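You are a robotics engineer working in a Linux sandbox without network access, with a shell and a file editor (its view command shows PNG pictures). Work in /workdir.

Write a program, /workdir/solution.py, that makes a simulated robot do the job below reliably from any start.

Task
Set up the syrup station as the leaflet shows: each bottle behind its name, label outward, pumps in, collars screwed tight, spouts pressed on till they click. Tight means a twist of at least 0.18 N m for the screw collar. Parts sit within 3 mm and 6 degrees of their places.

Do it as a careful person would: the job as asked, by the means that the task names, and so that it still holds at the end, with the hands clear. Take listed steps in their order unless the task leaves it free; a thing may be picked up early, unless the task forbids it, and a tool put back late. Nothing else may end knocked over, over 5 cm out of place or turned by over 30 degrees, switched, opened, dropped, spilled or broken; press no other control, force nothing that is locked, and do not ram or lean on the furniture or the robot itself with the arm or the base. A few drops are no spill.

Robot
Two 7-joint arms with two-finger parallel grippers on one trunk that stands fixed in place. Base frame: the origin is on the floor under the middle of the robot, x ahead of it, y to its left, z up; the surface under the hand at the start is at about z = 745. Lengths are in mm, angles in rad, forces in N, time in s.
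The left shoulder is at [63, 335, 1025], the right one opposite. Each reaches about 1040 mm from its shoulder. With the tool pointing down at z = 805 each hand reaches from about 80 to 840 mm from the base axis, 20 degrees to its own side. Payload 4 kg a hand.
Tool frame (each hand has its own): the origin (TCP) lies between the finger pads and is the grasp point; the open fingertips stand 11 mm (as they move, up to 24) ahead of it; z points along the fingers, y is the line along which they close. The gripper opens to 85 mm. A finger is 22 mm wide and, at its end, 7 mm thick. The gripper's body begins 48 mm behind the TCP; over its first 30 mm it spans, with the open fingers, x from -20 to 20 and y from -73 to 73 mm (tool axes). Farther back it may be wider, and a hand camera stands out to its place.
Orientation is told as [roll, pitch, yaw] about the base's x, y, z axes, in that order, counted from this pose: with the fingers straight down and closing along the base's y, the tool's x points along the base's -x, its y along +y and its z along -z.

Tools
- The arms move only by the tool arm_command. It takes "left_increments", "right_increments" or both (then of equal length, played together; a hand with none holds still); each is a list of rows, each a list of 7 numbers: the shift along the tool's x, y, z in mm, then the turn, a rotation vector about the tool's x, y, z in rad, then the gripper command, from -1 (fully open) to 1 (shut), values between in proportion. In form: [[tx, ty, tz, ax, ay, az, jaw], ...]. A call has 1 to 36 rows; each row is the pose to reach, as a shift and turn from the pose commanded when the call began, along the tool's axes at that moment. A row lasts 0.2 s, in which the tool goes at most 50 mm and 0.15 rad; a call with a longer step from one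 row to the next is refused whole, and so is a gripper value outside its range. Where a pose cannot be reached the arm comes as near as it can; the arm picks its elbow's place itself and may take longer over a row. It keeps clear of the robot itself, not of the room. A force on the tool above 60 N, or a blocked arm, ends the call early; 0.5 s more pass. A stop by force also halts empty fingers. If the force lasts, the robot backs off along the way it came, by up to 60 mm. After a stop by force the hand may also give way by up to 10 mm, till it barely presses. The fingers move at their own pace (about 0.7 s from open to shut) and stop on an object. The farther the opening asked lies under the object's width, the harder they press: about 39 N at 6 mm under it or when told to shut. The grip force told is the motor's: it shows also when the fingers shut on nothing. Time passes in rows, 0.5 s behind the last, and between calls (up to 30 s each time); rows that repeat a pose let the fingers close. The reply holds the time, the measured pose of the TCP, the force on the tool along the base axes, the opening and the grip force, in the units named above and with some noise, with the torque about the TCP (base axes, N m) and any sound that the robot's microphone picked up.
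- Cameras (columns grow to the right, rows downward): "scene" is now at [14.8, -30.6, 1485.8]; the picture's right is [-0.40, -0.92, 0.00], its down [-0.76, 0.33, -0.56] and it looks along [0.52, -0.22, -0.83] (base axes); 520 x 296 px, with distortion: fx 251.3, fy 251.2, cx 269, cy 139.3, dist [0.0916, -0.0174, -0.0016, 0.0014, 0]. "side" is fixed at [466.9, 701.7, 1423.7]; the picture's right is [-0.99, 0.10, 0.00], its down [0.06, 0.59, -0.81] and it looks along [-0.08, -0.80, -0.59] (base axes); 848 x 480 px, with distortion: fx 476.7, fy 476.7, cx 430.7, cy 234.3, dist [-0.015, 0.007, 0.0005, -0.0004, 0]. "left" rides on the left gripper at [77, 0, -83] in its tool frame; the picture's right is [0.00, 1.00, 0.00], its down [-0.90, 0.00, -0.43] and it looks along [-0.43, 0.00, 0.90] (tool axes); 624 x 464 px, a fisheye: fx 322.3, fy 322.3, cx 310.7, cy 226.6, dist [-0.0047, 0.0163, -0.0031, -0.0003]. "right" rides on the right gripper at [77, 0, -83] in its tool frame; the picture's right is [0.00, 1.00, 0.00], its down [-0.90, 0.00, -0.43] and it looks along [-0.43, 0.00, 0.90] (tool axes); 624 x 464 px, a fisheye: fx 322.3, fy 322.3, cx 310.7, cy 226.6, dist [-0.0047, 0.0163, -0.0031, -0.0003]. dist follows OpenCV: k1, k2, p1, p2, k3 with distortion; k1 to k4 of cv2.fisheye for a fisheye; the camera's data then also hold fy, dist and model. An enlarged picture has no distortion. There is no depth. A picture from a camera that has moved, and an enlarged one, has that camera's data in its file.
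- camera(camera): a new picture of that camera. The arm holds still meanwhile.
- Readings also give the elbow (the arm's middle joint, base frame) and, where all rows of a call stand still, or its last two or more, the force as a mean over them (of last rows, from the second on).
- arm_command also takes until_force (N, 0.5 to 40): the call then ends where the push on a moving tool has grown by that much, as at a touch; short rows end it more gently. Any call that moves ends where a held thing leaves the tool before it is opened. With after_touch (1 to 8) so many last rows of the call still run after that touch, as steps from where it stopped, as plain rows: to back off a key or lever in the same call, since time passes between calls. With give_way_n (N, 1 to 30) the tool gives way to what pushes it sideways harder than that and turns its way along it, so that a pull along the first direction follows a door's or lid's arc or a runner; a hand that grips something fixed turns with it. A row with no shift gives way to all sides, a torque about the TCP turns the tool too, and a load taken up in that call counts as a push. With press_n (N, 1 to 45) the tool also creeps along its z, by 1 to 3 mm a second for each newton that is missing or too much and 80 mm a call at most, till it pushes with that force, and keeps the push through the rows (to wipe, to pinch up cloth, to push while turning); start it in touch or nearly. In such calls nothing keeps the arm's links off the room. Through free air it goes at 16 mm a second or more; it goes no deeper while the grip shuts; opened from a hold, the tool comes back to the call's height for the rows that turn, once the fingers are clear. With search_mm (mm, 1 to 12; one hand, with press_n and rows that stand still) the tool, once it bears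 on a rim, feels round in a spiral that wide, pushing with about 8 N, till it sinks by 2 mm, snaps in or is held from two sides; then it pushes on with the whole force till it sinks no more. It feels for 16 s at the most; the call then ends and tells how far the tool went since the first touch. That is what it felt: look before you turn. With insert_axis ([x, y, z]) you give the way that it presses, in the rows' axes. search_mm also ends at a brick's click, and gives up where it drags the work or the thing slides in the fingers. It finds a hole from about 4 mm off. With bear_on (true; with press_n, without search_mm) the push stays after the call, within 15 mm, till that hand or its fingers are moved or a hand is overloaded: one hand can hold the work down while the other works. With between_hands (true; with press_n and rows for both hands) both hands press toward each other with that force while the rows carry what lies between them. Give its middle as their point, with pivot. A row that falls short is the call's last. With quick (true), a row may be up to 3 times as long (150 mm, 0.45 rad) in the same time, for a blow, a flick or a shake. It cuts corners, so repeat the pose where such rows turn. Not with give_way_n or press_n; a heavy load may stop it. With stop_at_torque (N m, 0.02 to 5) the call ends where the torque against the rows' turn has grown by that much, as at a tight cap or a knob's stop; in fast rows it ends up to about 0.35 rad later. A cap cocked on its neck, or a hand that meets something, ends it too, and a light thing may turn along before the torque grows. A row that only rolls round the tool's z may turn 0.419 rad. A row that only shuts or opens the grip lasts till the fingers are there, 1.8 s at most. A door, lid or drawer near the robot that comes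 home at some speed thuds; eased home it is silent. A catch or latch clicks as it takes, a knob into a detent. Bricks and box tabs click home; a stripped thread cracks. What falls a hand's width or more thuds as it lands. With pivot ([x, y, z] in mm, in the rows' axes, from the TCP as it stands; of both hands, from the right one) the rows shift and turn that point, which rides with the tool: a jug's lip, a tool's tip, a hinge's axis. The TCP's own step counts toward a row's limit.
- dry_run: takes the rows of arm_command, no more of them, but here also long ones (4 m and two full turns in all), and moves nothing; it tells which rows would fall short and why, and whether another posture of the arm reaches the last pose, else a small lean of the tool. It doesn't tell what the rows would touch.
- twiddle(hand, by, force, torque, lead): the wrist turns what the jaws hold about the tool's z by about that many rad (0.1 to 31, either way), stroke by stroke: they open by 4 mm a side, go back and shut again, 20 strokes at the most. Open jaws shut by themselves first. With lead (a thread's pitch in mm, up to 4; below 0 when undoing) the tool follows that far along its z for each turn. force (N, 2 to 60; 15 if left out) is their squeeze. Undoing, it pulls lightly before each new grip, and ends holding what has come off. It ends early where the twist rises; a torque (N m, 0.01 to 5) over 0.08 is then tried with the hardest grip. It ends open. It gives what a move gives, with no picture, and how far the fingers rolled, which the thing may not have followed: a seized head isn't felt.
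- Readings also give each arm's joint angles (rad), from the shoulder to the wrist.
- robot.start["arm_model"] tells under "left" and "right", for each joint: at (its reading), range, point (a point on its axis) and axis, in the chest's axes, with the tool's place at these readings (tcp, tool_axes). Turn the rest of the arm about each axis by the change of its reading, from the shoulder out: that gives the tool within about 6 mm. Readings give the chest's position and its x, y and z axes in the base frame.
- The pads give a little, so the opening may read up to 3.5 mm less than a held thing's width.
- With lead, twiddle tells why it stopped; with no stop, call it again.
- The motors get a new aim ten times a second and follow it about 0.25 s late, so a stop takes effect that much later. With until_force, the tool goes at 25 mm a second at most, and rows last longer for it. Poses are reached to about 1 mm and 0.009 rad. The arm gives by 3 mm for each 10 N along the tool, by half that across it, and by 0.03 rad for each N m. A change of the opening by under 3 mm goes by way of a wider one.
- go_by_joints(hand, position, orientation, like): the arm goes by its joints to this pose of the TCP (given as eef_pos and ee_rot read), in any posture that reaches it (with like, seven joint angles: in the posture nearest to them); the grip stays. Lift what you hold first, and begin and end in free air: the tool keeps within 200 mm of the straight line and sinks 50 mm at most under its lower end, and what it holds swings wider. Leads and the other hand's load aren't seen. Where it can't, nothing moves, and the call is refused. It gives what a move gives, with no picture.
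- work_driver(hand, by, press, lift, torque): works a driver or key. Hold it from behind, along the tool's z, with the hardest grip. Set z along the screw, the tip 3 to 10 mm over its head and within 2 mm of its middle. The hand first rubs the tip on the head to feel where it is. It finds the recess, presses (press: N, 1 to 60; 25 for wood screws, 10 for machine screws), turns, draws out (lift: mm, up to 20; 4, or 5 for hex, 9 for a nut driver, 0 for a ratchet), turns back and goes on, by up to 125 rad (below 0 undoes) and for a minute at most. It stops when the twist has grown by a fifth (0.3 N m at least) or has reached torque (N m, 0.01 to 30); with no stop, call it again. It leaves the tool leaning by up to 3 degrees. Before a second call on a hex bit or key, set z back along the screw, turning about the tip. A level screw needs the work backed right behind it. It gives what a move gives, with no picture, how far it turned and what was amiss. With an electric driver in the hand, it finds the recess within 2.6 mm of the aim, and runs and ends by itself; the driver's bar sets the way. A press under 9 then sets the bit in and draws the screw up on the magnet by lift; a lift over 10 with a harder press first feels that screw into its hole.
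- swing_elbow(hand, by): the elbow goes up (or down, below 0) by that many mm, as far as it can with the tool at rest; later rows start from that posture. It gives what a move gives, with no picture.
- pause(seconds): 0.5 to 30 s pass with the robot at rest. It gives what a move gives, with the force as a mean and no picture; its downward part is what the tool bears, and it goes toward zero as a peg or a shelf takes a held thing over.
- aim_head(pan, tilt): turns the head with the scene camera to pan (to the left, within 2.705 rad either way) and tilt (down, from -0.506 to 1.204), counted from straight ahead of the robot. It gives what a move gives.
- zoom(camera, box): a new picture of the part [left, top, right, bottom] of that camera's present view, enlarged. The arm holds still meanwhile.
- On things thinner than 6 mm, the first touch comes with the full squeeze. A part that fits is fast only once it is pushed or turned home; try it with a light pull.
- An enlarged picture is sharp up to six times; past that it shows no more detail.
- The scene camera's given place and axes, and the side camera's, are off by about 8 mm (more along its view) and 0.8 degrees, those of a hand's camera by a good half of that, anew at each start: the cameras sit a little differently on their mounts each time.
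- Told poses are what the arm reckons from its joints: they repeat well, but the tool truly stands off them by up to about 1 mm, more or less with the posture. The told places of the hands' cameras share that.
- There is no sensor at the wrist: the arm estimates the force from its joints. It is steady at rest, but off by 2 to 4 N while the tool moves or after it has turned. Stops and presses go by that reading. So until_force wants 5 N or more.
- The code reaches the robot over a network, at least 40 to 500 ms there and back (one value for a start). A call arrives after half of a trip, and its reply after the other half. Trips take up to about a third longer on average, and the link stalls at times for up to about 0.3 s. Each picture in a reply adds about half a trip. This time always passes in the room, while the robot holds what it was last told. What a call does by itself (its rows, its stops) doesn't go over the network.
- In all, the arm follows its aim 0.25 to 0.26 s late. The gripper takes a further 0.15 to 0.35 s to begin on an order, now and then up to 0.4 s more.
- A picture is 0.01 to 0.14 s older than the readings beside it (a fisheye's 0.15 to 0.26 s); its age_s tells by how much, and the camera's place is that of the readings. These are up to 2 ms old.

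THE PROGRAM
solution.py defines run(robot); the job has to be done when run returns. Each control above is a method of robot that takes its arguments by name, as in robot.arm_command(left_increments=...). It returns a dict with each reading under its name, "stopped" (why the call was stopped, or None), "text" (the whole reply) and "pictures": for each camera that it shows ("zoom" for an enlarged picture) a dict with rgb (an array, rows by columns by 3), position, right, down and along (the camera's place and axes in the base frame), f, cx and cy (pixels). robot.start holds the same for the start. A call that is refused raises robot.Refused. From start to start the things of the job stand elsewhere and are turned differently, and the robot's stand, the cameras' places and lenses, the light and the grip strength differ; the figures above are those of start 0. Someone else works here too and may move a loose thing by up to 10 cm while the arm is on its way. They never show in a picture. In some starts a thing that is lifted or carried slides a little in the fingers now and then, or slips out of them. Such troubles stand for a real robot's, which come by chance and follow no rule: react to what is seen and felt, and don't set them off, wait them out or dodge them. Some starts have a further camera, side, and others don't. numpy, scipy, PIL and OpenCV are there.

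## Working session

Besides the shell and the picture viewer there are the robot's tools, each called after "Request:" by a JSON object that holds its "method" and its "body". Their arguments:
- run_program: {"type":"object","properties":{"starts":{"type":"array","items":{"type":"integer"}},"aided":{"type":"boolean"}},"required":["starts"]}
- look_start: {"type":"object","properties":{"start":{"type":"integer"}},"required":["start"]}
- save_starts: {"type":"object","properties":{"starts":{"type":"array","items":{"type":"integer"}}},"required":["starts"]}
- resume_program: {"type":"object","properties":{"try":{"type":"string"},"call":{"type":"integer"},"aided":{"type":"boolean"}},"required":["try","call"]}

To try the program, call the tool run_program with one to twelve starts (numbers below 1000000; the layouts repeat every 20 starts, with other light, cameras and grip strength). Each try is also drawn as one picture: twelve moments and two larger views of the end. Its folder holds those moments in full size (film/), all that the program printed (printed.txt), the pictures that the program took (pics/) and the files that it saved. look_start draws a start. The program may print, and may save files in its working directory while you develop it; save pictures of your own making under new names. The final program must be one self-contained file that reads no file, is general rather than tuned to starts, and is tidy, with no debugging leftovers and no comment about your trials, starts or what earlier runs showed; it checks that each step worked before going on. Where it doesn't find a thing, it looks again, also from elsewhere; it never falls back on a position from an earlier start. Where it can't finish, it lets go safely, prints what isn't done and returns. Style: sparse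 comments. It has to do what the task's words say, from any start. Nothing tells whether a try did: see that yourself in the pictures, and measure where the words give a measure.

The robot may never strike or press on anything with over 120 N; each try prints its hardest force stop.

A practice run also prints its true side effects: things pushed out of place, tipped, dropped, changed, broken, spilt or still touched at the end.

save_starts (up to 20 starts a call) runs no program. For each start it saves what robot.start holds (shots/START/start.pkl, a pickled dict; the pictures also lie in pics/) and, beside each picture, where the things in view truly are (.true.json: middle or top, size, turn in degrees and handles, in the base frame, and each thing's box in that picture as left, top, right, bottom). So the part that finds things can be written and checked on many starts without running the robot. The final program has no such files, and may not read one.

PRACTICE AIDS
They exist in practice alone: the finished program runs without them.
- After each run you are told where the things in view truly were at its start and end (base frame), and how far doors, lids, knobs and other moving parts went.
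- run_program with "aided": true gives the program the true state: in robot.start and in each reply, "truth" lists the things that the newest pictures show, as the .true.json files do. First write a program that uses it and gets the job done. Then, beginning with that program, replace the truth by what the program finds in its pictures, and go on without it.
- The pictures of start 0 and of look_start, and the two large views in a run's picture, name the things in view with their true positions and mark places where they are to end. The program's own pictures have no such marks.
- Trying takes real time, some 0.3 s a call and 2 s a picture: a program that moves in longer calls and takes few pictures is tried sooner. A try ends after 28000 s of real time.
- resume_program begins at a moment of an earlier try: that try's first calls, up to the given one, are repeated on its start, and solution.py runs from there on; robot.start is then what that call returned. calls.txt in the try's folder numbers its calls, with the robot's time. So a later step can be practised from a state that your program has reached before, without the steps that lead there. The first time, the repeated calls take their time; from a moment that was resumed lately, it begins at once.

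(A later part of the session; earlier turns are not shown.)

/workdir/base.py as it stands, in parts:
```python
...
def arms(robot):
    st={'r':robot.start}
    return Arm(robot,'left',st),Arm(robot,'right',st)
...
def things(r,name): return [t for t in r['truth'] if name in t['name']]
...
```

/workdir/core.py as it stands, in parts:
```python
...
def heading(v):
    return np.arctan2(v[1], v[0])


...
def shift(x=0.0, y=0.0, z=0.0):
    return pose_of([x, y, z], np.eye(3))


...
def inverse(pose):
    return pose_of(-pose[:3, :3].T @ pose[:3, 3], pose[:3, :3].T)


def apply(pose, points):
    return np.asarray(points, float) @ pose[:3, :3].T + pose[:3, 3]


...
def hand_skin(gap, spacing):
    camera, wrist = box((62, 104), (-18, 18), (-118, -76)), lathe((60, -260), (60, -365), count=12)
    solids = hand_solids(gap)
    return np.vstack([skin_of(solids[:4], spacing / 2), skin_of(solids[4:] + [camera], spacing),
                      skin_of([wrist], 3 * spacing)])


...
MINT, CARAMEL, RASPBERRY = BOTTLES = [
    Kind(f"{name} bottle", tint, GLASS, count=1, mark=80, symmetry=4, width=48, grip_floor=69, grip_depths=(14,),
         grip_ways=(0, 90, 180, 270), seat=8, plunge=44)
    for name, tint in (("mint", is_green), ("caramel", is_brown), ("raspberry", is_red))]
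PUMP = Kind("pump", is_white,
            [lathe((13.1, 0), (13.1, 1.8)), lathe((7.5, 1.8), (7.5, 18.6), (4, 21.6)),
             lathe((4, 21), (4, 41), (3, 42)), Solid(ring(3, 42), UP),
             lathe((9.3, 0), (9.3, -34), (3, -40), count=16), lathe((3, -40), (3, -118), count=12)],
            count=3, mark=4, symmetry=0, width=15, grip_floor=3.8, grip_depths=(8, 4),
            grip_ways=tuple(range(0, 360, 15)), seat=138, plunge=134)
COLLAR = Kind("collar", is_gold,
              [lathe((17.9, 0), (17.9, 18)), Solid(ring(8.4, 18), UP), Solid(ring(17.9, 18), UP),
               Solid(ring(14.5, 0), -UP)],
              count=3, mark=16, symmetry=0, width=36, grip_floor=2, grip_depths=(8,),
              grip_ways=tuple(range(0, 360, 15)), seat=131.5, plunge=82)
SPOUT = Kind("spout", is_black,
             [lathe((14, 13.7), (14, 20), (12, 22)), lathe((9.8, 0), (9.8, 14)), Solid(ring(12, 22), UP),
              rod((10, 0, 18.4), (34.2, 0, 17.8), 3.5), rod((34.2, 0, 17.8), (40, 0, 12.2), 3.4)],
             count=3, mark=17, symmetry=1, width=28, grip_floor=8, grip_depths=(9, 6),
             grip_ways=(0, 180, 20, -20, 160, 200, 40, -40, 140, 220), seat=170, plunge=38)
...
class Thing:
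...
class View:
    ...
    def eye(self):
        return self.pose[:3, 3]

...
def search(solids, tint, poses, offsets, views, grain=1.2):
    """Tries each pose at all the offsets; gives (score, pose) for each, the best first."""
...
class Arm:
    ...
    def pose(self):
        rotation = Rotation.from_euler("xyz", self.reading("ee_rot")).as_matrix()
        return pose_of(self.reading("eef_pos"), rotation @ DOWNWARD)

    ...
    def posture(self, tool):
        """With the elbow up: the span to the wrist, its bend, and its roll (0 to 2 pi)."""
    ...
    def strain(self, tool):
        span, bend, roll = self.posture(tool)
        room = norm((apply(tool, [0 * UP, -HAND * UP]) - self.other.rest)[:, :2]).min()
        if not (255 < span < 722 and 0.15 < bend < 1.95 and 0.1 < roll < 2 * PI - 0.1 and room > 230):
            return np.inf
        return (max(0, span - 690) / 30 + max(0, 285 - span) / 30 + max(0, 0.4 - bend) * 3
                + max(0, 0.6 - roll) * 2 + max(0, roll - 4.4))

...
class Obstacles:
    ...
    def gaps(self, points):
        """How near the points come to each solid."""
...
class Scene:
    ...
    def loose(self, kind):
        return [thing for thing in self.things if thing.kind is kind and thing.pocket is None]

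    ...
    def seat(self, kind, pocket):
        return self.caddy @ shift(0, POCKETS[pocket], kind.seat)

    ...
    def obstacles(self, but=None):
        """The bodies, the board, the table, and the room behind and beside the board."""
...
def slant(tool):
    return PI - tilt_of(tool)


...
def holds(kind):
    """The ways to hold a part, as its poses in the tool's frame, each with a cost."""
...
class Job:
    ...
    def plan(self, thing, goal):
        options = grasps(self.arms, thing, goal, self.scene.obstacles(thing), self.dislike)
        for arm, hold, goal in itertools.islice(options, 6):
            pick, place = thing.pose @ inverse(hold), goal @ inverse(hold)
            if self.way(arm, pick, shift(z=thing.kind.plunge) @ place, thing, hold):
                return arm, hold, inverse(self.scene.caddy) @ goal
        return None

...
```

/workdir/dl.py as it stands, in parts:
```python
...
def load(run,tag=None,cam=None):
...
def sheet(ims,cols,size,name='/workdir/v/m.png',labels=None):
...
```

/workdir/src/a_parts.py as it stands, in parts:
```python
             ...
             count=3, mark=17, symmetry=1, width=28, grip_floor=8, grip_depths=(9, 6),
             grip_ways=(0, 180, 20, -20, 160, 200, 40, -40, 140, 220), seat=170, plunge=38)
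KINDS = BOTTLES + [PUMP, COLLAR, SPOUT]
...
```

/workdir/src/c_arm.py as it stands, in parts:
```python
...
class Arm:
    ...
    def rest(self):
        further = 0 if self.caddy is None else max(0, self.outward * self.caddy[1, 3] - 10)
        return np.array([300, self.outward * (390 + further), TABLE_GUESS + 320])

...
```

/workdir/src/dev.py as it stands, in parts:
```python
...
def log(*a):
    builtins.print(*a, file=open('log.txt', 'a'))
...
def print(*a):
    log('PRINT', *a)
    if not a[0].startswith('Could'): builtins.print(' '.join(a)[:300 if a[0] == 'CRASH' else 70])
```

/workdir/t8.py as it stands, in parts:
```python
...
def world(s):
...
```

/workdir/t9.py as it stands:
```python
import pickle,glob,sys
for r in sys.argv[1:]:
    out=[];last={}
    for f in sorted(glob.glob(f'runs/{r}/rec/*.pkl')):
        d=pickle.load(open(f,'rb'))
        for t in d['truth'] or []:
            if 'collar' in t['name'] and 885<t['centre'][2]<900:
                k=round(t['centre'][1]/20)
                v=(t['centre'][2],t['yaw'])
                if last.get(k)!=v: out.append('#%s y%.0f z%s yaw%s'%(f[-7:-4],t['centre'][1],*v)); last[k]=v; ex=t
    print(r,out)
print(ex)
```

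Request:
{"method": "run_program", "body": {"starts": [2,4,13,18,21,23,25,28], "aided": true}}

```text
start 2: the program ran to its end; ended at 810 s after 409 calls; force stops 0; side effects: none; picture: runs/016_start2/film.png
truly, at the start (base frame, mm): caramel syrup bottle middle [408.0, 369.0, 822.0], turned -76.0 degrees; syrup pump middle [525.0, -120.0, 845.0], turned -90.0 degrees; mint syrup bottle middle [496.0, 294.0, 822.0], turned -102.0 degrees; syrup pump middle [525.0, -175.0, 845.0], turned -90.0 degrees; raspberry syrup bottle middle [357.0, 284.0, 822.0], turned -95.0 degrees; syrup pump middle [525.0, -230.0, 845.0], turned -90.0 degrees; screw collar middle [430.0, -95.0, 766.0], turned -90.0 degrees; pump spout middle [337.0, -90.0, 768.0], turned 2.0 degrees; screw collar middle [430.0, -163.0, 766.0], turned -90.0 degrees; pump spout middle [345.0, -163.0, 768.0], turned -90.0 degrees; screw collar middle [430.0, -231.0, 766.0], turned -90.0 degrees; pump spout middle [345.0, -231.0, 768.0], turned -90.0 degrees; syrup caddy middle [475.0, 75.0, 775.0], turned -90.0 degrees; teal parts board middle [435.0, 75.0, 814.0], turned -90.0 degrees; syrup station leaflet middle [703.0, 257.0, 878.0], turned -89.0 degrees
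truly, at the end (base frame, mm): caramel syrup bottle middle [476.0, 155.0, 830.0], turned -92.0 degrees; syrup pump middle [476.0, 155.0, 857.0], turned -95.0 degrees; mint syrup bottle middle [476.0, 75.0, 830.0], turned -92.0 degrees; syrup pump middle [476.0, 76.0, 857.0], turned -79.0 degrees; raspberry syrup bottle middle [476.0, -5.0, 830.0], turned -92.0 degrees; syrup pump middle [476.0, -5.0, 857.0], turned -90.0 degrees; screw collar middle [476.0, 155.0, 891.0], turned -85.0 degrees; pump spout middle [461.0, 155.0, 938.0], turned -91.0 degrees; screw collar middle [476.0, 75.0, 891.0], turned 19.0 degrees; pump spout middle [461.0, 75.0, 938.0], turned -90.0 degrees; screw collar middle [476.0, -5.0, 891.0], turned -76.0 degrees; pump spout middle [461.0, -5.0, 938.0], turned -90.0 degrees
The syrup station is set up.

start 4: the program ran to its end; ended at 673 s after 358 calls; force stops 0; side effects: none; picture: runs/016_start4/film.png
truly, at the start (base frame, mm): caramel syrup bottle middle [515.0, 160.0, 822.0], turned -82.0 degrees; syrup pump middle [625.0, -320.0, 845.0], turned -90.0 degrees; mint syrup bottle middle [610.0, 80.0, 822.0], turned -102.0 degrees; syrup pump middle [625.0, -375.0, 845.0], turned -90.0 degrees; raspberry syrup bottle middle [478.0, 53.0, 822.0], turned 69.0 degrees; syrup pump middle [625.0, -430.0, 845.0], turned -90.0 degrees; screw collar middle [530.0, -295.0, 766.0], turned -90.0 degrees; pump spout middle [445.0, -295.0, 768.0], turned -90.0 degrees; screw collar middle [530.0, -363.0, 766.0], turned -90.0 degrees; pump spout middle [445.0, -363.0, 768.0], turned -90.0 degrees; screw collar middle [511.0, -426.0, 766.0], turned -90.0 degrees; pump spout middle [445.0, -431.0, 768.0], turned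 -90.0 degrees; syrup caddy middle [575.0, -125.0, 775.0], turned -90.0 degrees; teal parts board middle [535.0, -125.0, 814.0], turned -90.0 degrees; syrup station leaflet middle [860.0, 116.0, 878.0], turned -93.0 degrees
truly, at the end (base frame, mm): caramel syrup bottle middle [575.0, -45.0, 830.0], turned -92.0 degrees; syrup pump middle [575.0, -45.0, 857.0], turned -111.0 degrees; mint syrup bottle middle [575.0, -125.0, 830.0], turned -92.0 degrees; syrup pump middle [575.0, -124.0, 857.0], turned -99.0 degrees; raspberry syrup bottle middle [575.0, -205.0, 830.0], turned -92.0 degrees; syrup pump middle [574.0, -205.0, 857.0], turned -86.0 degrees; screw collar middle [575.0, -45.0, 891.0], turned -52.0 degrees; pump spout middle [560.0, -45.0, 938.0], turned -90.0 degrees; screw collar middle [575.0, -125.0, 891.0], turned -42.0 degrees; pump spout middle [560.0, -124.0, 938.0], turned -90.0 degrees; screw collar middle [575.0, -205.0, 891.0], turned -110.0 degrees; pump spout middle [559.0, -205.0, 938.0], turned -90.0 degrees
The syrup station is set up.

start 13: the program ran to its end; ended at 351 s after 212 calls; force stops 0; side effects: none; picture: runs/016_start13/film.png
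truly, at the start (base frame, mm): caramel syrup bottle middle [433.0, 188.0, 822.0], turned 84.0 degrees; syrup pump middle [525.0, -270.0, 845.0], turned -90.0 degrees; mint syrup bottle middle [510.0, 130.0, 822.0], turned -102.0 degrees; syrup pump middle [525.0, -325.0, 845.0], turned -90.0 degrees; raspberry syrup bottle middle [365.0, 115.0, 822.0], turned -85.0 degrees; syrup pump middle [525.0, -380.0, 845.0], turned -90.0 degrees; screw collar middle [422.0, -239.0, 766.0], turned -30.0 degrees; pump spout middle [345.0, -245.0, 768.0], turned -90.0 degrees; screw collar middle [430.0, -313.0, 766.0], turned -90.0 degrees; pump spout middle [345.0, -313.0, 768.0], turned -90.0 degrees; screw collar middle [430.0, -381.0, 766.0], turned -90.0 degrees; pump spout middle [368.0, -378.0, 768.0], turned 48.0 degrees; syrup caddy middle [475.0, -75.0, 775.0], turned -90.0 degrees; syrup station leaflet middle [777.0, 125.0, 878.0], turned -75.0 degrees; teal parts board middle [435.0, -75.0, 814.0], turned -90.0 degrees
truly, at the end (base frame, mm): caramel syrup bottle middle [475.0, 5.0, 830.0], turned -90.0 degrees; syrup pump middle [475.0, 4.0, 857.0], turned -89.0 degrees; mint syrup bottle middle [475.0, -75.0, 830.0], turned -90.0 degrees; syrup pump middle [475.0, -76.0, 857.0], turned -81.0 degrees; raspberry syrup bottle middle [474.0, -155.0, 830.0], turned -90.0 degrees; syrup pump middle [475.0, -155.0, 857.0], turned -92.0 degrees; screw collar middle [475.0, 5.0, 897.0], turned 59.0 degrees; pump spout middle [345.0, -245.0, 768.0], turned -90.0 degrees; screw collar middle [475.0, -75.0, 897.0], turned -52.0 degrees; pump spout middle [345.0, -313.0, 768.0], turned -90.0 degrees; screw collar middle [484.0, -355.0, 766.0], turned -93.0 degrees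; pump spout middle [368.0, -378.0, 768.0], turned 48.0 degrees
Not done: fit the collar of the raspberry bottle; tighten the collar o

start 18: the program ran to its end; ended at 728 s after 352 calls; force stops 0; side effects: none; picture: runs/016_start18/film.png
truly, at the start (base frame, mm): caramel syrup bottle middle [515.0, 310.0, 822.0], turned -82.0 degrees; syrup pump middle [625.0, -170.0, 845.0], turned -90.0 degrees; mint syrup bottle middle [593.0, 224.0, 822.0], turned -154.0 degrees; syrup pump middle [625.0, -225.0, 845.0], turned -90.0 degrees; raspberry syrup bottle middle [450.0, 198.0, 822.0], turned 111.0 degrees; syrup pump middle [625.0, -280.0, 845.0], turned -90.0 degrees; screw collar middle [530.0, -145.0, 766.0], turned -90.0 degrees; pump spout middle [445.0, -145.0, 768.0], turned -90.0 degrees; screw collar middle [530.0, -213.0, 766.0], turned -90.0 degrees; pump spout middle [457.0, -206.0, 768.0], turned 52.0 degrees; screw collar middle [530.0, -281.0, 766.0], turned -90.0 degrees; pump spout middle [445.0, -281.0, 768.0], turned -90.0 degrees; syrup caddy middle [575.0, 25.0, 775.0], turned -90.0 degrees; teal parts board middle [535.0, 25.0, 814.0], turned -90.0 degrees
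truly, at the end (base frame, mm): caramel syrup bottle middle [576.0, 105.0, 830.0], turned -92.0 degrees; syrup pump middle [576.0, 105.0, 857.0], turned 47.0 degrees; mint syrup bottle middle [575.0, 25.0, 830.0], turned -92.0 degrees; syrup pump middle [576.0, 25.0, 857.0], turned -86.0 degrees; raspberry syrup bottle middle [575.0, -55.0, 830.0], turned -92.0 degrees; syrup pump middle [575.0, -55.0, 857.0], turned -75.0 degrees; screw collar middle [576.0, 105.0, 891.0], turned -156.0 degrees; pump spout middle [561.0, 105.0, 938.0], turned -90.0 degrees; screw collar middle [575.0, 25.0, 891.0], turned -73.0 degrees; pump spout middle [560.0, 25.0, 938.0], turned -90.0 degrees; screw collar middle [575.0, -55.0, 891.0], turned -131.0 degrees; pump spout middle [560.0, -58.0, 938.0], turned -78.0 degrees
The syrup station is set up.

start 21: the program ran to its end; ended at 686 s after 377 calls; force stops 0; side effects: none; picture: runs/016_start21/film.png
truly, at the start (base frame, mm): caramel syrup bottle middle [499.0, 156.0, 822.0], turned 124.0 degrees; syrup pump middle [625.0, -320.0, 845.0], turned -90.0 degrees; mint syrup bottle middle [598.0, 72.0, 822.0], turned 151.0 degrees; syrup pump middle [625.0, -375.0, 845.0], turned -90.0 degrees; raspberry syrup bottle middle [465.0, 65.0, 822.0], turned -85.0 degrees; syrup pump middle [625.0, -430.0, 845.0], turned -90.0 degrees; screw collar middle [530.0, -295.0, 766.0], turned -90.0 degrees; pump spout middle [445.0, -295.0, 768.0], turned -90.0 degrees; screw collar middle [530.0, -363.0, 766.0], turned -90.0 degrees; pump spout middle [455.0, -382.0, 768.0], turned 83.0 degrees; screw collar middle [530.0, -431.0, 766.0], turned -90.0 degrees; pump spout middle [435.0, -443.0, 768.0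], turned -128.0 degrees; syrup caddy middle [575.0, -125.0, 775.0], turned -90.0 degrees; teal parts board middle [535.0, -125.0, 814.0], turned -90.0 degrees; syrup station leaflet middle [871.0, 47.0, 878.0], turned -96.0 degrees
truly, at the end (base frame, mm): caramel syrup bottle middle [575.0, -45.0, 830.0], turned -92.0 degrees; syrup pump middle [575.0, -45.0, 857.0], turned -89.0 degrees; mint syrup bottle middle [575.0, -125.0, 830.0], turned -92.0 degrees; syrup pump middle [575.0, -125.0, 857.0], turned -93.0 degrees; raspberry syrup bottle middle [575.0, -205.0, 830.0], turned -91.0 degrees; syrup pump middle [574.0, -205.0, 857.0], turned -94.0 degrees; screw collar middle [575.0, -45.0, 891.0], turned -89.0 degrees; pump spout middle [560.0, -45.0, 938.0], turned -90.0 degrees; screw collar middle [575.0, -125.0, 891.0], turned -106.0 degrees; pump spout middle [560.0, -125.0, 938.0], turned -88.0 degrees; screw collar middle [575.0, -205.0, 891.0], turned 44.0 degrees; pump spout middle [559.0, -205.0, 938.0], turned -90.0 degrees
The syrup station is set up.

start 23: the program ran to its end; ended at 634 s after 362 calls; force stops 0; side effects: none; picture: runs/016_start23/film.png
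truly, at the start (base frame, mm): caramel syrup bottle middle [465.0, 210.0, 822.0], turned -82.0 degrees; syrup pump middle [575.0, -270.0, 845.0], turned -90.0 degrees; mint syrup bottle middle [560.0, 130.0, 822.0], turned -102.0 degrees; syrup pump middle [575.0, -325.0, 845.0], turned -90.0 degrees; raspberry syrup bottle middle [415.0, 115.0, 822.0], turned -85.0 degrees; syrup pump middle [575.0, -380.0, 845.0], turned -90.0 degrees; screw collar middle [480.0, -245.0, 766.0], turned -90.0 degrees; pump spout middle [395.0, -245.0, 768.0], turned -90.0 degrees; screw collar middle [480.0, -313.0, 766.0], turned -90.0 degrees; pump spout middle [395.0, -313.0, 768.0], turned -90.0 degrees; screw collar middle [489.0, -385.0, 766.0], turned -69.0 degrees; pump spout middle [395.0, -381.0, 768.0], turned -90.0 degrees; syrup caddy middle [525.0, -75.0, 775.0], turned -90.0 degrees; teal parts board middle [485.0, -75.0, 814.0], turned -90.0 degrees
truly, at the end (base frame, mm): caramel syrup bottle middle [525.0, 5.0, 830.0], turned -92.0 degrees; syrup pump middle [525.0, 5.0, 857.0], turned -86.0 degrees; mint syrup bottle middle [525.0, -75.0, 830.0], turned -91.0 degrees; syrup pump middle [526.0, -75.0, 857.0], turned -95.0 degrees; raspberry syrup bottle middle [525.0, -155.0, 830.0], turned -91.0 degrees; syrup pump middle [524.0, -155.0, 857.0], turned -93.0 degrees; screw collar middle [525.0, 5.0, 891.0], turned -95.0 degrees; pump spout middle [510.0, 5.0, 938.0], turned -90.0 degrees; screw collar middle [525.0, -75.0, 891.0], turned -56.0 degrees; pump spout middle [510.0, -75.0, 938.0], turned -90.0 degrees; screw collar middle [525.0, -155.0, 891.0], turned -86.0 degrees; pump spout middle [509.0, -155.0, 938.0], turned -90.0 degrees
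The syrup station is set up.

start 25: the program ran to its end; ended at 682 s after 382 calls; force stops 0; side effects: none; picture: runs/016_start25/film.png
truly, at the start (base frame, mm): caramel syrup bottle middle [445.0, 364.0, 822.0], turned -169.0 degrees; syrup pump middle [575.0, -120.0, 845.0], turned -90.0 degrees; mint syrup bottle middle [571.0, 277.0, 822.0], turned -135.0 degrees; syrup pump middle [575.0, -175.0, 845.0], turned -90.0 degrees; raspberry syrup bottle middle [415.0, 265.0, 822.0], turned -85.0 degrees; syrup pump middle [575.0, -230.0, 845.0], turned -90.0 degrees; screw collar middle [480.0, -95.0, 766.0], turned -90.0 degrees; pump spout middle [397.0, -69.0, 768.0], turned -172.0 degrees; screw collar middle [480.0, -163.0, 766.0], turned -90.0 degrees; pump spout middle [395.0, -163.0, 768.0], turned -90.0 degrees; screw collar middle [480.0, -231.0, 766.0], turned -90.0 degrees; pump spout middle [404.0, -221.0, 768.0], turned -72.0 degrees; syrup caddy middle [525.0, 75.0, 775.0], turned -90.0 degrees; teal parts board middle [485.0, 75.0, 814.0], turned -90.0 degrees
truly, at the end (base frame, mm): caramel syrup bottle middle [525.0, 154.0, 830.0], turned -92.0 degrees; syrup pump middle [526.0, 155.0, 857.0], turned -95.0 degrees; mint syrup bottle middle [525.0, 74.0, 830.0], turned -92.0 degrees; syrup pump middle [526.0, 75.0, 857.0], turned -93.0 degrees; raspberry syrup bottle middle [525.0, -5.0, 830.0], turned -92.0 degrees; syrup pump middle [525.0, -6.0, 857.0], turned -99.0 degrees; screw collar middle [525.0, 154.0, 891.0], turned -32.0 degrees; pump spout middle [511.0, 155.0, 938.0], turned -90.0 degrees; screw collar middle [525.0, 74.0, 891.0], turned -28.0 degrees; pump spout middle [510.0, 75.0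, 938.0], turned -90.0 degrees; screw collar middle [525.0, -5.0, 891.0], turned -114.0 degrees; pump spout middle [510.0, -6.0, 938.0], turned -90.0 degrees
The syrup station is set up.

start 28: the program ran to its end; ended at 756 s after 376 calls; force stops 0; side effects: none; picture: runs/016_start28/film.png
truly, at the start (base frame, mm): caramel syrup bottle middle [522.0, 369.0, 822.0], turned -131.0 degrees; syrup pump middle [625.0, -120.0, 845.0], turned -90.0 degrees; mint syrup bottle middle [596.0, 282.0, 822.0], turned 98.0 degrees; syrup pump middle [625.0, -175.0, 845.0], turned -90.0 degrees; raspberry syrup bottle middle [465.0, 265.0, 822.0], turned -85.0 degrees; syrup pump middle [625.0, -230.0, 845.0], turned -90.0 degrees; screw collar middle [517.0, -100.0, 766.0], turned 154.0 degrees; pump spout middle [445.0, -95.0, 768.0], turned -90.0 degrees; screw collar middle [530.0, -163.0, 766.0], turned -90.0 degrees; pump spout middle [445.0, -163.0, 768.0], turned -90.0 degrees; screw collar middle [525.0, -249.0, 766.0], turned 96.0 degrees; pump spout middle [445.0, -231.0, 768.0], turned -90.0 degrees; syrup caddy middle [575.0, 75.0, 775.0], turned -90.0 degrees; teal parts board middle [535.0, 75.0, 814.0], turned -90.0 degrees
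truly, at the end (base frame, mm): caramel syrup bottle middle [576.0, 155.0, 830.0], turned -92.0 degrees; syrup pump middle [576.0, 155.0, 857.0], turned -93.0 degrees; mint syrup bottle middle [575.0, 75.0, 830.0], turned -92.0 degrees; syrup pump middle [576.0, 75.0, 857.0], turned -97.0 degrees; raspberry syrup bottle middle [575.0, -5.0, 830.0], turned -92.0 degrees; syrup pump middle [575.0, -5.0, 857.0], turned -75.0 degrees; screw collar middle [576.0, 155.0, 891.0], turned 128.0 degrees; pump spout middle [561.0, 155.0, 938.0], turned -90.0 degrees; screw collar middle [575.0, 75.0, 891.0], turned -111.0 degrees; pump spout middle [560.0, 75.0, 938.0], turned -90.0 degrees; screw collar middle [575.0, -5.0, 891.0], turned 66.0 degrees; pump spout middle [559.0, -4.0, 938.0], turned -90.0 degrees
The syrup station is set up.
```

```bash
cd /workdir; cat > sm <<'EOF'
#!/bin/bash
# summary of a batch
for r in /workdir/runs/$1*; do echo "== $(basename $r) grip $(grep -o "gap [0-9.]* [0-9.]*" $r/calls.log | awk '{print $NF}' | sort -n | tail -1) $(grep END $r/log.txt | cut -c1-60)"
grep -E "SETBACK" $r/log.txt | grep -v -E " (install|screw) " | sed -E 's/\(.*\) SETBACK/:/' | cut -c1-130 | head -${2:-12}; grep -E "screw.*SETBACK|PRINT (Not|The)|Error" $r/log.txt | cut -c1-130
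grep -E "heard: (thud|crack|pop)|left the tool" $r/calls.log | sed -E "s/ (arm_command|pause) .*q7 \S+//" | cut -c1-110 | head -8
python - $r <<'PY'
import sys,re,numpy as np
for l in open(sys.argv[1]+'/log.txt'):
    m=re.search(r'held#(\d+) (\w+) (\S+) \[.*?\] d \[(.*?)\] \[(.*?)\]',l)
    if m:
        d=np.array(m.group(4).split(),float); a=np.array(m.group(5).split(),float)
        if abs(d).max()>3 or abs(a).max()>4 or float(m.group(3))<.5: print('  slide',l.strip()[4:150])
PY
done
EOF
chmod +x sm; ./sm 016
```

```text
== 016_start13 grip 24.4 END t 351.3 calls 212 cpu 26.967784785 MB 262
#201-208 t344 take : the fingers did not close on the collar
PRINT Not done: fit the collar of the raspberry bottle; tighten the collar of the raspberry bottle; tighten the collar of the mint
  slide #135 pump 0.71 [ 0.3 -0.4 27.5] d [-2.9  0.1  3.5] [-0.   1.2  0. ] err [-0.6  1.6 -1.6] yaw -0.0 tilt 1
== 016_start18 grip 38.5 END t 727.5 calls 352 cpu 34.428370218 MB 260
PRINT The syrup station is set up.
  slide #155 pump 0.77 [ 2.7  0.2 25.2] d [ 2.9  0.3 -3.1] [-0.2 -0.8  0. ] err [-1.2 -2.6  2.9] yaw 0.0 tilt 0
== 016_start2 grip 21.7 END t 809.4 calls 409 cpu 33.55058182 MB 264
PRINT The syrup station is set up.
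  slide #105 cara 0.79 [-0.7  0.4 94.5] d [-0.4  0.   5.3] [ 0.1 -0.3 -0. ] err [0.1 0.7 0.7] yaw -0.3 tilt 0
== 016_start21 grip 44.4 END t 686.3 calls 377 cpu 39.964155193 MB 311
PRINT The syrup station is set up.
  slide #93 mint 0.60 [11.2  1.4 90.8] d [-3.5  1.3  1.3] [-1.  -2.4 -0. ] err [1.2 0.8 1.2] yaw 0.2 tilt 0
== 016_start23 grip 40.7 END t 634.0 calls 362 cpu 34.286685599 MB 261
PRINT The syrup station is set up.
  slide #120 pump 0.70 [ 0.6 -0.7 28.6] d [-2.3 -0.   3.4] [-0.1  1.8  0. ] err [ 1.5 -0.6  0. ] yaw 0.0 tilt 1
== 016_start25 grip 34.7 END t 681.6 calls 382 cpu 35.108799549 MB 262
PRINT The syrup station is set up.
  slide #99 cara 0.53 [-4.  -0.5 89.6] d [-3.8 -0.2 -0.6] [ 0.5 -2.4 -0. ] err [-1.3 -0.1  0.3] yaw -0.5 tilt 0
  slide #105 cara 0.74 [-0.5  0.2 89.8] d [ 3.4  0.9 -0. ] [-0.7  2.4  0. ] err [-0.3 -0.4 -0.4] yaw -0.1 tilt 3
  slide #220 coll 0.85 [-0.7 -0.  24.7] d [-0.4 -0.3 -0.7] [-0.  -4.2 -0. ] err [-0.8  0.2 -0.5] yaw 0.0 tilt 4
== 016_start28 grip 38.9 END t 755.7 calls 376 cpu 34.719456523 MB 261
PRINT The syrup station is set up.
  slide #156 pump 0.77 [ 2.4  0.6 24.2] d [ 2.9  1.1 -4.2] [ 0.7 -0.7 -0. ] err [-1.1 -0.8  3.5] yaw 0.0 tilt 0
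== 016_start4 grip 40.5 END t 672.9 calls 358 cpu 40.095054924 MB 317
PRINT The syrup station is set up.
```

```bash
cd /workdir && tail -32 runs/016_start13/log.txt | head -14 | cut -c1-150; ./cl 016_start13 202 209; tail -12 runs/016_start18/log.txt | cut -c1-150; ./cl 016_start18 336 352; python t9.py 016_start{2,4,21} | head -3; grep -h "stroke" runs/016_start{2,21}/log.txt | awk '{printf "%s ", $7}'
```

```text
#195-200 t331 insert ([474.5 -74.2 888.1]/0 1)  cpu 0.1
     near#201 coll 0.89 moved [0.3 0.4 0. ] err [-0.2  0.4  0.1] yaw -0.0 tilt 0
#182-201 t331 install (coll (1 2))  cpu 2.2
#201-201 t331 hunt ((coll))  cpu 0.0
#201-201 t331 plan (coll[ 430. -380.  757.] [ 474.3 -154.2  888.1]/0) -> (r [ 0.   0.  24.8]/180 [  0.   80.  131.5]/0) cpu 0.4
     near#204 coll 0.92 moved [0.6 0.6 0. ] err [ 0.2  1.2 -0.4] yaw -0.0 tilt 0
#201-208 t344 take (coll[ 430. -380.  757.] r [ 0.   0.  24.8]/180) SETBACK the fingers did not close on the collar
#201-208 t344 install (coll (2)) SETBACK the fingers did not close on the collar
PRINT Could not fit the collar of the raspberry bottle: the fingers did not close on the collar.
     found#211 coll [ 483.8 -353.7  756.6]/0 err [-0.2  1.3 -0.4] yaw -0.0 tilt 0
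#208-211 t348 hunt ((coll))  cpu 0.3
#211-211 t348 plan (coll[ 484. -354.  757.] [ 474.3 -154.2  888.1]/0)  cpu 0.3
#208-211 t348 install (coll (2)) SETBACK the collar cannot be reached
PRINT Could not fit the collar of the raspberry bottle: the collar cannot be reached.
202 r t 335.1  p [427.4 -381.8 862.2] y2.108 F [1.2 0.5 1.9] Tz 0.19 gap 48.1 0.1 q7 -0.77
205 r t 339.7 {U12} p [428.8 -380.8 782.2] y2.189 F [-0.3 0.5 -0.8] Tz -0.11 gap 48.1 0.1 q7 -0.663
206 r t 341.1  p [428.8 -380.7 782.2] y2.189 F [-0.3 0.6 -0.6] Tz -0.13 gap 0.0 18.2 q7 -0.663
207 r t 342.5  p [428.8 -380.8 782.2] y2.189 F [-0.2 0.4 -0.7] Tz -0.12 gap 48.3 0.1 q7 -0.663
208 r t 344.2  p [429.0 -380.9 862.3] y2.189 F [1.2 1.6 0.6] Tz -0.17 gap 48.3 0.0 q7 -0.707
209 r t 346.1  p [421.1 -370.1 1008.6] y2.257 F [0.5 0.3 -1.5] Tz -0.26 gap 48.3 0.0 q7 -0.735
#334-334 t692 plan (spou[ 461. -281.  757.] [574.6 -55.3 926.6]/0) -> (r [ 0.   0.  31.5]/180 [  0.  80. 170.]/0) cpu 0.1
     near#339 spou 0.84 moved [-0.  -0.6  0. ] err [-0.3 -0.8 -0.2] yaw -0.4 tilt 0
#334-341 t709 take (spou[ 459. -282.  757.] r [ 0.   0.  31.5]/180)  cpu 0.3
     held#343 spou 0.78 [ 0.   0.7 30.9] d [-0.7  0.5  0. ] [ 0.2 -0.7 -0.6] err [-0.  -1.2 -0.1] yaw -0.9 tilt 0
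     held#345 spou 0.70 [ 0.1  0.7 30.4] d [ 0.1  0.  -0.6] [-0.   1.1  0.2] err [-1.3  2.4 -0.8] yaw -12.1 tilt 1
#341-345 t714 carry ([573.8 -55.6 964.8]/0)  cpu 0.6
     near#346 pump 0.71 moved [ 0.1 -0.6  0. ] err [-0.7 -0.9 -0.2] yaw 0.0 tilt 0
#345-350 t724 insert ([573.8 -55.6 926.8]/0 2)  cpu 0.1
     near#351 spou 0.69 moved [ 0.2 -0.   0. ] err [-0.2  0.9 -0.2] yaw -7.7 tilt 0
#334-351 t724 install (spou (2))  cpu 1.3
PRINT The syrup station is set up.
END t 727.5 calls 352 cpu 34.428370218 MB 260
336 r t 698.1  p [299.1 -388.8 1065.2] y1.602 F [-0.4 0.5 -1.1] Tz -0.2 gap 39.6 0.0 q7 -1.162
337 r t 702.3  p [458.7 -279.9 868.1] y3.119 F [-0.1 2.5 0.1] Tz -0.12 gap 39.6 0.2 q7 -0.627
340 r t 707.2 {U12} p [458.8 -281.6 787.5] y3.136 F [0.8 -0.6 1.0] Tz 0.21 gap 39.6 0.0 q7 -0.723
341 r t 708.8  p [458.8 -281.6 787.7] y3.136 F [0.3 0.3 0.1] Tz 0.18 gap 27.6 37.8 q7 -0.723
342 r t 710.0  p [458.6 -281.3 805.6] y3.135 F [2.0 -1.4 -1.1] Tz -0.05 gap 27.6 38.2 q7 -0.691
344 r t 714.5  p [571.4 -54.8 995.7] y3.136 F [1.1 -1.4 -1.0] Tz -0.1 gap 27.2 37.9 q7 -0.764
347 r t 716.7  p [573.4 -54.8 995.7] y3.136 F [0.1 -1.0 -1.2] Tz -0.04 gap 27.2 38.2 q7 -0.759
348 r t 719.6 {U12} p [574.0 -54.8 956.6] y3.136 F [-0.5 -1.3 10.3] Tz 0.09 gap 27.2 37.8 q7 -0.789 [heard: snap]
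349 r t 721.8  p [573.9 -54.9 956.8] y3.136 F [1.0 -0.5 1.4] Tz 0.05 gap 40.0 0.0 q7 -0.787
350 r t 723.8  p [574.4 -53.9 1030.6] y3.136 F [0.3 0.2 0.1] Tz 0.06 gap 40.0 0.1 q7 -0.737
352 r t 727.5  p [299.2 -389.9 1065.0] y1.599 F [1.1 -0.8 0.5] Tz 0.01 gap 40.0 0.0 q7 -1.234
016_start2 ['#204 y155 z897.0 yaw-64.0', '#223 y75 z897.0 yaw40.0', '#238 y-5 z897.0 yaw-56.0', '#271 y-5 z891.0 yaw-76.0', '#313 y75 z891.0 yaw19.0', '#359 y155 z891.0 yaw-85.0']
016_start4 ['#193 y-45 z897.0 yaw-32.0', '#212 y-124 z897.0 yaw-24.0', '#227 y-204 z897.0 yaw-90.0', '#251 y-205 z891.0 yaw-110.0', '#277 y-125 z891.0 yaw-42.0', '#302 y-45 z891.0 yaw-52.0']
016_start21 ['#205 y-45 z897.0 yaw-66.0', '#224 y-125 z897.0 yaw-84.0', '#251 y-204 z897.0 yaw66.0', '#275 y-205 z891.0 yaw44.0', '#300 y-125 z891.0 yaw-107.0', '#325 y-45 z891.0 yaw-89.0', '#361 y-125 z891.0 yaw-106.0']
0.07 -0.05 0.05 0.14 0.19 0.24 0.29 0.00 0.08 0.03 0.10 0.14 0.20 0.28 0.13 0.29 0.05 0.09 0.02 0.36 0.04 0.10 0.16 0.15 0.15 0.21 0.00 -0.15 0.12 0.61 0.38 -0.07 0.03 0.00 0.76 0.30 0.03 0.02 0.07 0.46 0.71 
```

```bash
cd /workdir && cat > t11.py <<'EOF'
from t8 import *
def stage(s,kind):
    J=world(s); sc=J.scene
    for k,p in [(RASPBERRY,2),(MINT,1),(CARAMEL,0)]+[(k,p) for k in(PUMP,COLLAR,SPOUT) for p in range(3)]:
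        if k is kind: break
        if not sc.loose(k): sc.things.append(Thing(k,np.eye(4)))
        th=sc.loose(k)[0]; th.pose=sc.seat(k,p); th.pocket=p
    return J
if __name__=='__main__':
    seen={}
    for s in range(20): seen.setdefault(tuple(world(s).scene.caddy[:2,3]),s)
    print(seen)
    J=stage(13,COLLAR); sc=J.scene
    for t in sc.loose(COLLAR)[1:]: sc.things.remove(t)
    th=sc.loose(COLLAR)[0]; th.pose=sc.caddy@shift(-9,280); ob=sc.obstacles(th)
    for c,h in holds(COLLAR):
        tool_=th.pose@inverse(h)
        if slant(tool_)>1.3: continue
        g=min(ob.gaps(apply(p,hand_skin(48,8))).min() for p in [tool_@shift(z=-b) for b in (0,12,30,55,80)]+[shift(z=20)@tool_])
        if g>=1: print('slant %.0f dir %.0f cam %s gap %.1f'%(np.degrees(slant(tool_)),np.degrees(heading(-tool_[:3,2])),'up' if tool_[2,0]>0 else 'dn',g),[np.array(a.posture(p)).round(1) for a in J.arms[1:] for p in (tool_,tool_@shift(z=-80))], [a.strain(tool_) for a in J.arms])
EOF
python t11.py | sed 's/np.float64//g; s/array//g' | cut -c1-300
```

```text
{((475.0), (-125.0)): 0, ((575.0), (-125.0)): 1, ((475.0), (75.0)): 2, ((525.0), (-75.0)): 3, ((525.0), (75.0)): 5, ((525.0), (-125.0)): 7, ((575.0), (75.0)): 8, ((475.0), (-75.0)): 9, ((525.0), (25.0)): 12, ((425.0), (75.0)): 15, ((625.0), (75.0)): 16, ((575.0), (25.0)): 18}
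slant 30 dir 180 cam up gap 3.5 [([261.1,  -0.5,   6.3]), ([240. ,  -0.2,   6.2])] [inf, inf]
slant 40 dir 180 cam up gap 3.3 [([213.5,  -1. ,   0. ]), ([172.1,  -0.8,   0. ])] [inf, inf]
slant 50 dir 180 cam up gap 3.1 [([179.2,  -1.5,   0.1]), ([113.3,  -2. ,   0.2])] [inf, inf]
slant 30 dir -165 cam up gap 3.1 [([272.9,  -0.5,   6.2]), ([256. ,  -0.3,   5.7])] [inf, inf]
slant 40 dir -165 cam up gap 3.3 [([231.8,  -0.9,   0.1]), ([199.4,  -0.7,   0. ])] [inf, inf]
slant 50 dir -165 cam up gap 3.1 [([204.5,  -1.3,   0.3]), ([157.9,  -1.2,   0.4])] [inf, inf]
slant 40 dir -150 cam up gap 2.9 [([270.7,  -0.7,   0.1]), ([253.2,  -0.7,   6.1])] [inf, inf]
slant 50 dir -150 cam up gap 3.1 [([255.2,  -1. ,   0.3]), ([232.3,  -0.9,   0.2])] [inf, inf]
slant 40 dir 135 cam dn gap 3.3 [([301.8,  -0.7,   3.2]), ([293.8,   0.7,   3.5])] [inf, inf]
slant 30 dir 180 cam dn gap 3.5 [([261.1,  -0.5,   3.1]), ([240. ,  -0.2,   3. ])] [inf, inf]
slant 40 dir -150 cam dn gap 2.9 [([270.7,  -0.7,   3.2]), ([253.2,  -0.7,   2.9])] [inf, inf]
slant 40 dir 135 cam up gap 3.3 [([301.8,  -0.7,   0.1]), ([293.8,   0.7,   0.4])] [inf, inf]
slant 50 dir 135 cam up gap 3.1 [([293.9,  -0.9,   6.2]), ([283.7,   0.9,   0.1])] [inf, inf]
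slant 30 dir 150 cam up gap 2.5 [([288.4,  -0.4,   0.2]), ([276.4,  -0.4,   0.7])] [inf, inf]
slant 40 dir 150 cam up gap 3.3 [([254.8,  -0.8,   6.2]), ([231.8,  -0.7,   0.1])] [inf, inf]
slant 50 dir 150 cam up gap 3.1 [([234.9,  -1.1,   6. ]), ([203.9,  -1. ,   6. ])] [inf, inf]
slant 30 dir 165 cam up gap 2.5 [([266.7,  -0.5,   0. ]), ([247.6,  -0.3,   0.4])] [inf, inf]
slant 40 dir 165 cam up gap 3.3 [([222.3,  -0.9,   6.2]), ([185.4,  -0.8,   6.2])] [inf, inf]
slant 50 dir 165 cam up gap 3.1 [([191.5,  -1.4,   6. ]), ([136.1,  -1.5,   5.8])] [inf, inf]
```

```bash
cd /workdir && cat > t12.py <<'EOF'
import pickle,glob,numpy as np
for r in sorted(glob.glob('runs/0*')):
    if r[5:8] in('015',): continue
    seen={}; cad=None; first={}
    for f in sorted(glob.glob(r+'/rec/*.pkl')):
        d=pickle.load(open(f,'rb'))
        for t in d['truth'] or []:
            if 'caddy' in t['name']: cad=np.array(t['centre'])
            n=t['name']; z={'collar':766,'spout':768,'bottle':822,'pump':845}.get(n.split()[-1])
            if z and abs(t['centre'][2]-z)<1:
                L=seen.setdefault(n,[])
                if all(np.hypot(*(np.array(t['centre'])-p[0])[:2])>5 for p in L): L.append((np.array(t['centre']),int(f[-7:-4]),t['yaw']))
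    for n,L in seen.items():
        if len(L)>(1 if 'bottle' in n else 3): print(r,n,[((cad-p)[:2].tolist(),k,y) for p,k,y in L])
EOF
python t12.py
```

```text
runs/011_start16 screw collar [([45.0, 170.0], 1, -90.0), ([45.0, 238.0], 1, -90.0), ([60.0, 315.0], 1, 158.0), ([-7.0, 261.0], 229, 169.0)]
runs/016_start13 screw collar [([53.0, 164.0], 1, -30.0), ([45.0, 238.0], 1, -90.0), ([45.0, 306.0], 1, -90.0), ([-9.0, 280.0], 211, -93.0)]
```

```bash
cd /workdir && python - <<'EOF'
p='src/c_arm.py'; s=open(p).read()
s=s.replace("max(0, self.outward * self.caddy[1, 3] - 10)\n        return np.array([300,","max(0, self.outward * self.caddy[1, 3] + 30)\n        return np.array([240,"); open(p,'w').write(s)
p='src/a_parts.py'; s=open(p).read()
s=s.replace("grip_ways=(0, 180, 20, -20, 160, 200, 40, -40, 140, 220)","grip_ways=(11, -11, 169, 191, 34, -34, 146, 214)"); open(p,'w').write(s)
EOF
./mk; cat > t13.py <<'EOF'
from t11 import *
kind={'c':COLLAR,'s':SPOUT}[sys.argv[1]]
for s in map(int,sys.argv[2:]):
    J=stage(s,kind); sc=J.scene; print(s,sc.caddy[:2,3])
    for p,t in enumerate(sc.loose(kind)[1:]): t.pose=sc.seat(kind,p); t.pocket=p
    for t,y in zip(sc.loose(SPOUT),(170,238,306)): t.pose=sc.caddy@shift(115,y)
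    th=sc.loose(kind)[0]
    for x in (-55,-40,-25,-10,5,20,45,75):
        out=[]
        for y in (140,165,190,220,250,280,310,335):
            th.pose=sc.caddy@shift(x,y)
            if sc.obstacles(th).gaps(apply(th.pose@shift(z=1),kind.skin)).min()<0: out.append('  . '); continue
            pl=J.plan(th,sc.seat(kind,2))
            out.append('NONE' if pl is None else '%s%3.0f'%(pl[0].side[0],np.degrees(slant(th.pose@inverse(pl[1])))))
        print('%4d'%x,' '.join(out),flush=True)
EOF
(timeout 550 python t13.py c 0 15 1 > v/a.txt &  timeout 550 python t13.py c 9 2 7 > v/b.txt; wait); paste v/a.txt v/b.txt
```

```text
1430 core.py
0 [ 475. -125.]	9 [475. -75.]
 -55 NONE   .    .  NONE NONE NONE   .    . 	 -55 NONE   .    .  NONE NONE NONE   .    . 
 -40 NONE   .    .  NONE l 50 l 50   .    . 	 -40 NONE   .    .  NONE l 50 NONE   .    . 
 -25 NONE   .    .  l 50 l 40 l 40   .    . 	 -25 NONE   .    .  l 50 l 40 l 40   .    . 
 -10 NONE NONE l 30 l 30 l 30 l 40 l 40 NONE	 -10 NONE NONE l 30 l 30 l 30 l 30 l 40 NONE
   5 NONE r 10 l 30 l 30 l 30 l 30 l 30 r 10	   5 NONE r 10 l 20 l 30 l 30 l 30 l 30 r 10
  20 NONE r 10 l 20 l 20 r 10 r 10 r 10 r 10	  20 NONE l 20 l 10 l 20 l 20 r 10 r 10 r 10
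  45 r  0 l 10 r  0 r  0 r  0 r  0 r  0 r  0	  45 l  0 l 10 l 10 l 10 r  0 r  0 r  0 r  0
  75 r  0 l 10 l 10 r  0 r  0 r  0 r  0 r  0	  75 l  0 l  0 l 10 r  0 r  0 r  0 r  0 r  0
15 [425.  75.]	2 [475.  75.]
 -55 NONE   .    .  NONE NONE NONE   .    . 	 -55 NONE   .    .  NONE NONE NONE   .    . 
 -40 NONE   .    .  l 50 NONE NONE   .    . 	 -40 NONE   .    .  l 50 NONE NONE   .    . 
 -25 NONE   .    .  l 40 l 40 l 40   .    . 	 -25 NONE   .    .  l 40 l 40 l 40   .    . 
 -10 NONE NONE l 30 l 30 l 30 l 30 l 30 NONE	 -10 NONE NONE l 30 l 30 l 30 l 30 l 30 NONE
   5 NONE l 10 l 20 l 20 l 30 l 30 r 30 r 10	   5 NONE l 10 l 20 l 20 l 20 l 30 l 30 l 10
  20 NONE l 10 l 10 l 10 l 10 l 10 r 20 r  0	  20 NONE l 10 l 10 l 10 l 10 l 10 l 20 l 10
  45 l  0 l  0 l  0 l  0 l  0 l  0 r  0 r  0	  45 l  0 l  0 l  0 l  0 l  0 l  0 l  0 r  0
  75 l  0 l  0 l  0 l  0 l  0 r  0 r  0 r  0	  75 l  0 l  0 l  0 l  0 l  0 l  0 r  0 r  0
1 [ 575. -125.]	7 [ 525. -125.]
 -55 NONE   .    .  NONE NONE NONE   .    . 	 -55 NONE   .    .  NONE NONE NONE   .    . 
 -40 NONE   .    .  NONE l 50 l 50   .    . 	 -40 NONE   .    .  NONE l 50 l 50   .    . 
 -25 NONE   .    .  l 50 l 50 l 50   .    . 	 -25 NONE   .    .  l 50 l 40 l 40   .    . 
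 -10 NONE NONE l 40 l 40 l 40 l 40 l 50 NONE	 -10 NONE NONE l 30 l 30 l 40 l 40 l 40 NONE
   5 NONE r 10 l 30 l 30 r 30 r 30 r 30 r 10	   5 NONE r 10 l 30 l 30 l 30 l 30 r 30 r 10
  20 NONE r 10 r 10 r 10 r 10 r 10 r 10 r 10	  20 NONE r 10 r 10 r 10 r 10 r 10 r 10 r 10
  45 r  0 r  0 r  0 r  0 r  0 r  0 r  0 r  0	  45 r  0 r  0 r  0 r  0 r  0 r  0 r  0 r  0
  75 r  0 r  0 r  0 r  0 r  0 r  0 r  0 r  0	  75 r  0 r  0 r  0 r  0 r  0 r  0 r  0 r  0
```

```bash
cd /workdir && cat > t14.py <<'EOF'
from t2 import *
ims=[];L=[]
for run,tag in (('015_start7','drop2'),('015_start12','drop1')):
    for d in load(run,tag):
        if d['pic']['rgb'].shape[0]!=464 or d['pic'].get('model')!='fisheye': ims.append(d['pic']['rgb']*1.2); L.append((d['n'],d['pic']['rgb'].shape,round(d['pic']['f'])))
        if len(ims)%6==0: break
sheet(ims,4,440,labels=L)
EOF
python t14.py
```

```text
(no output)
```

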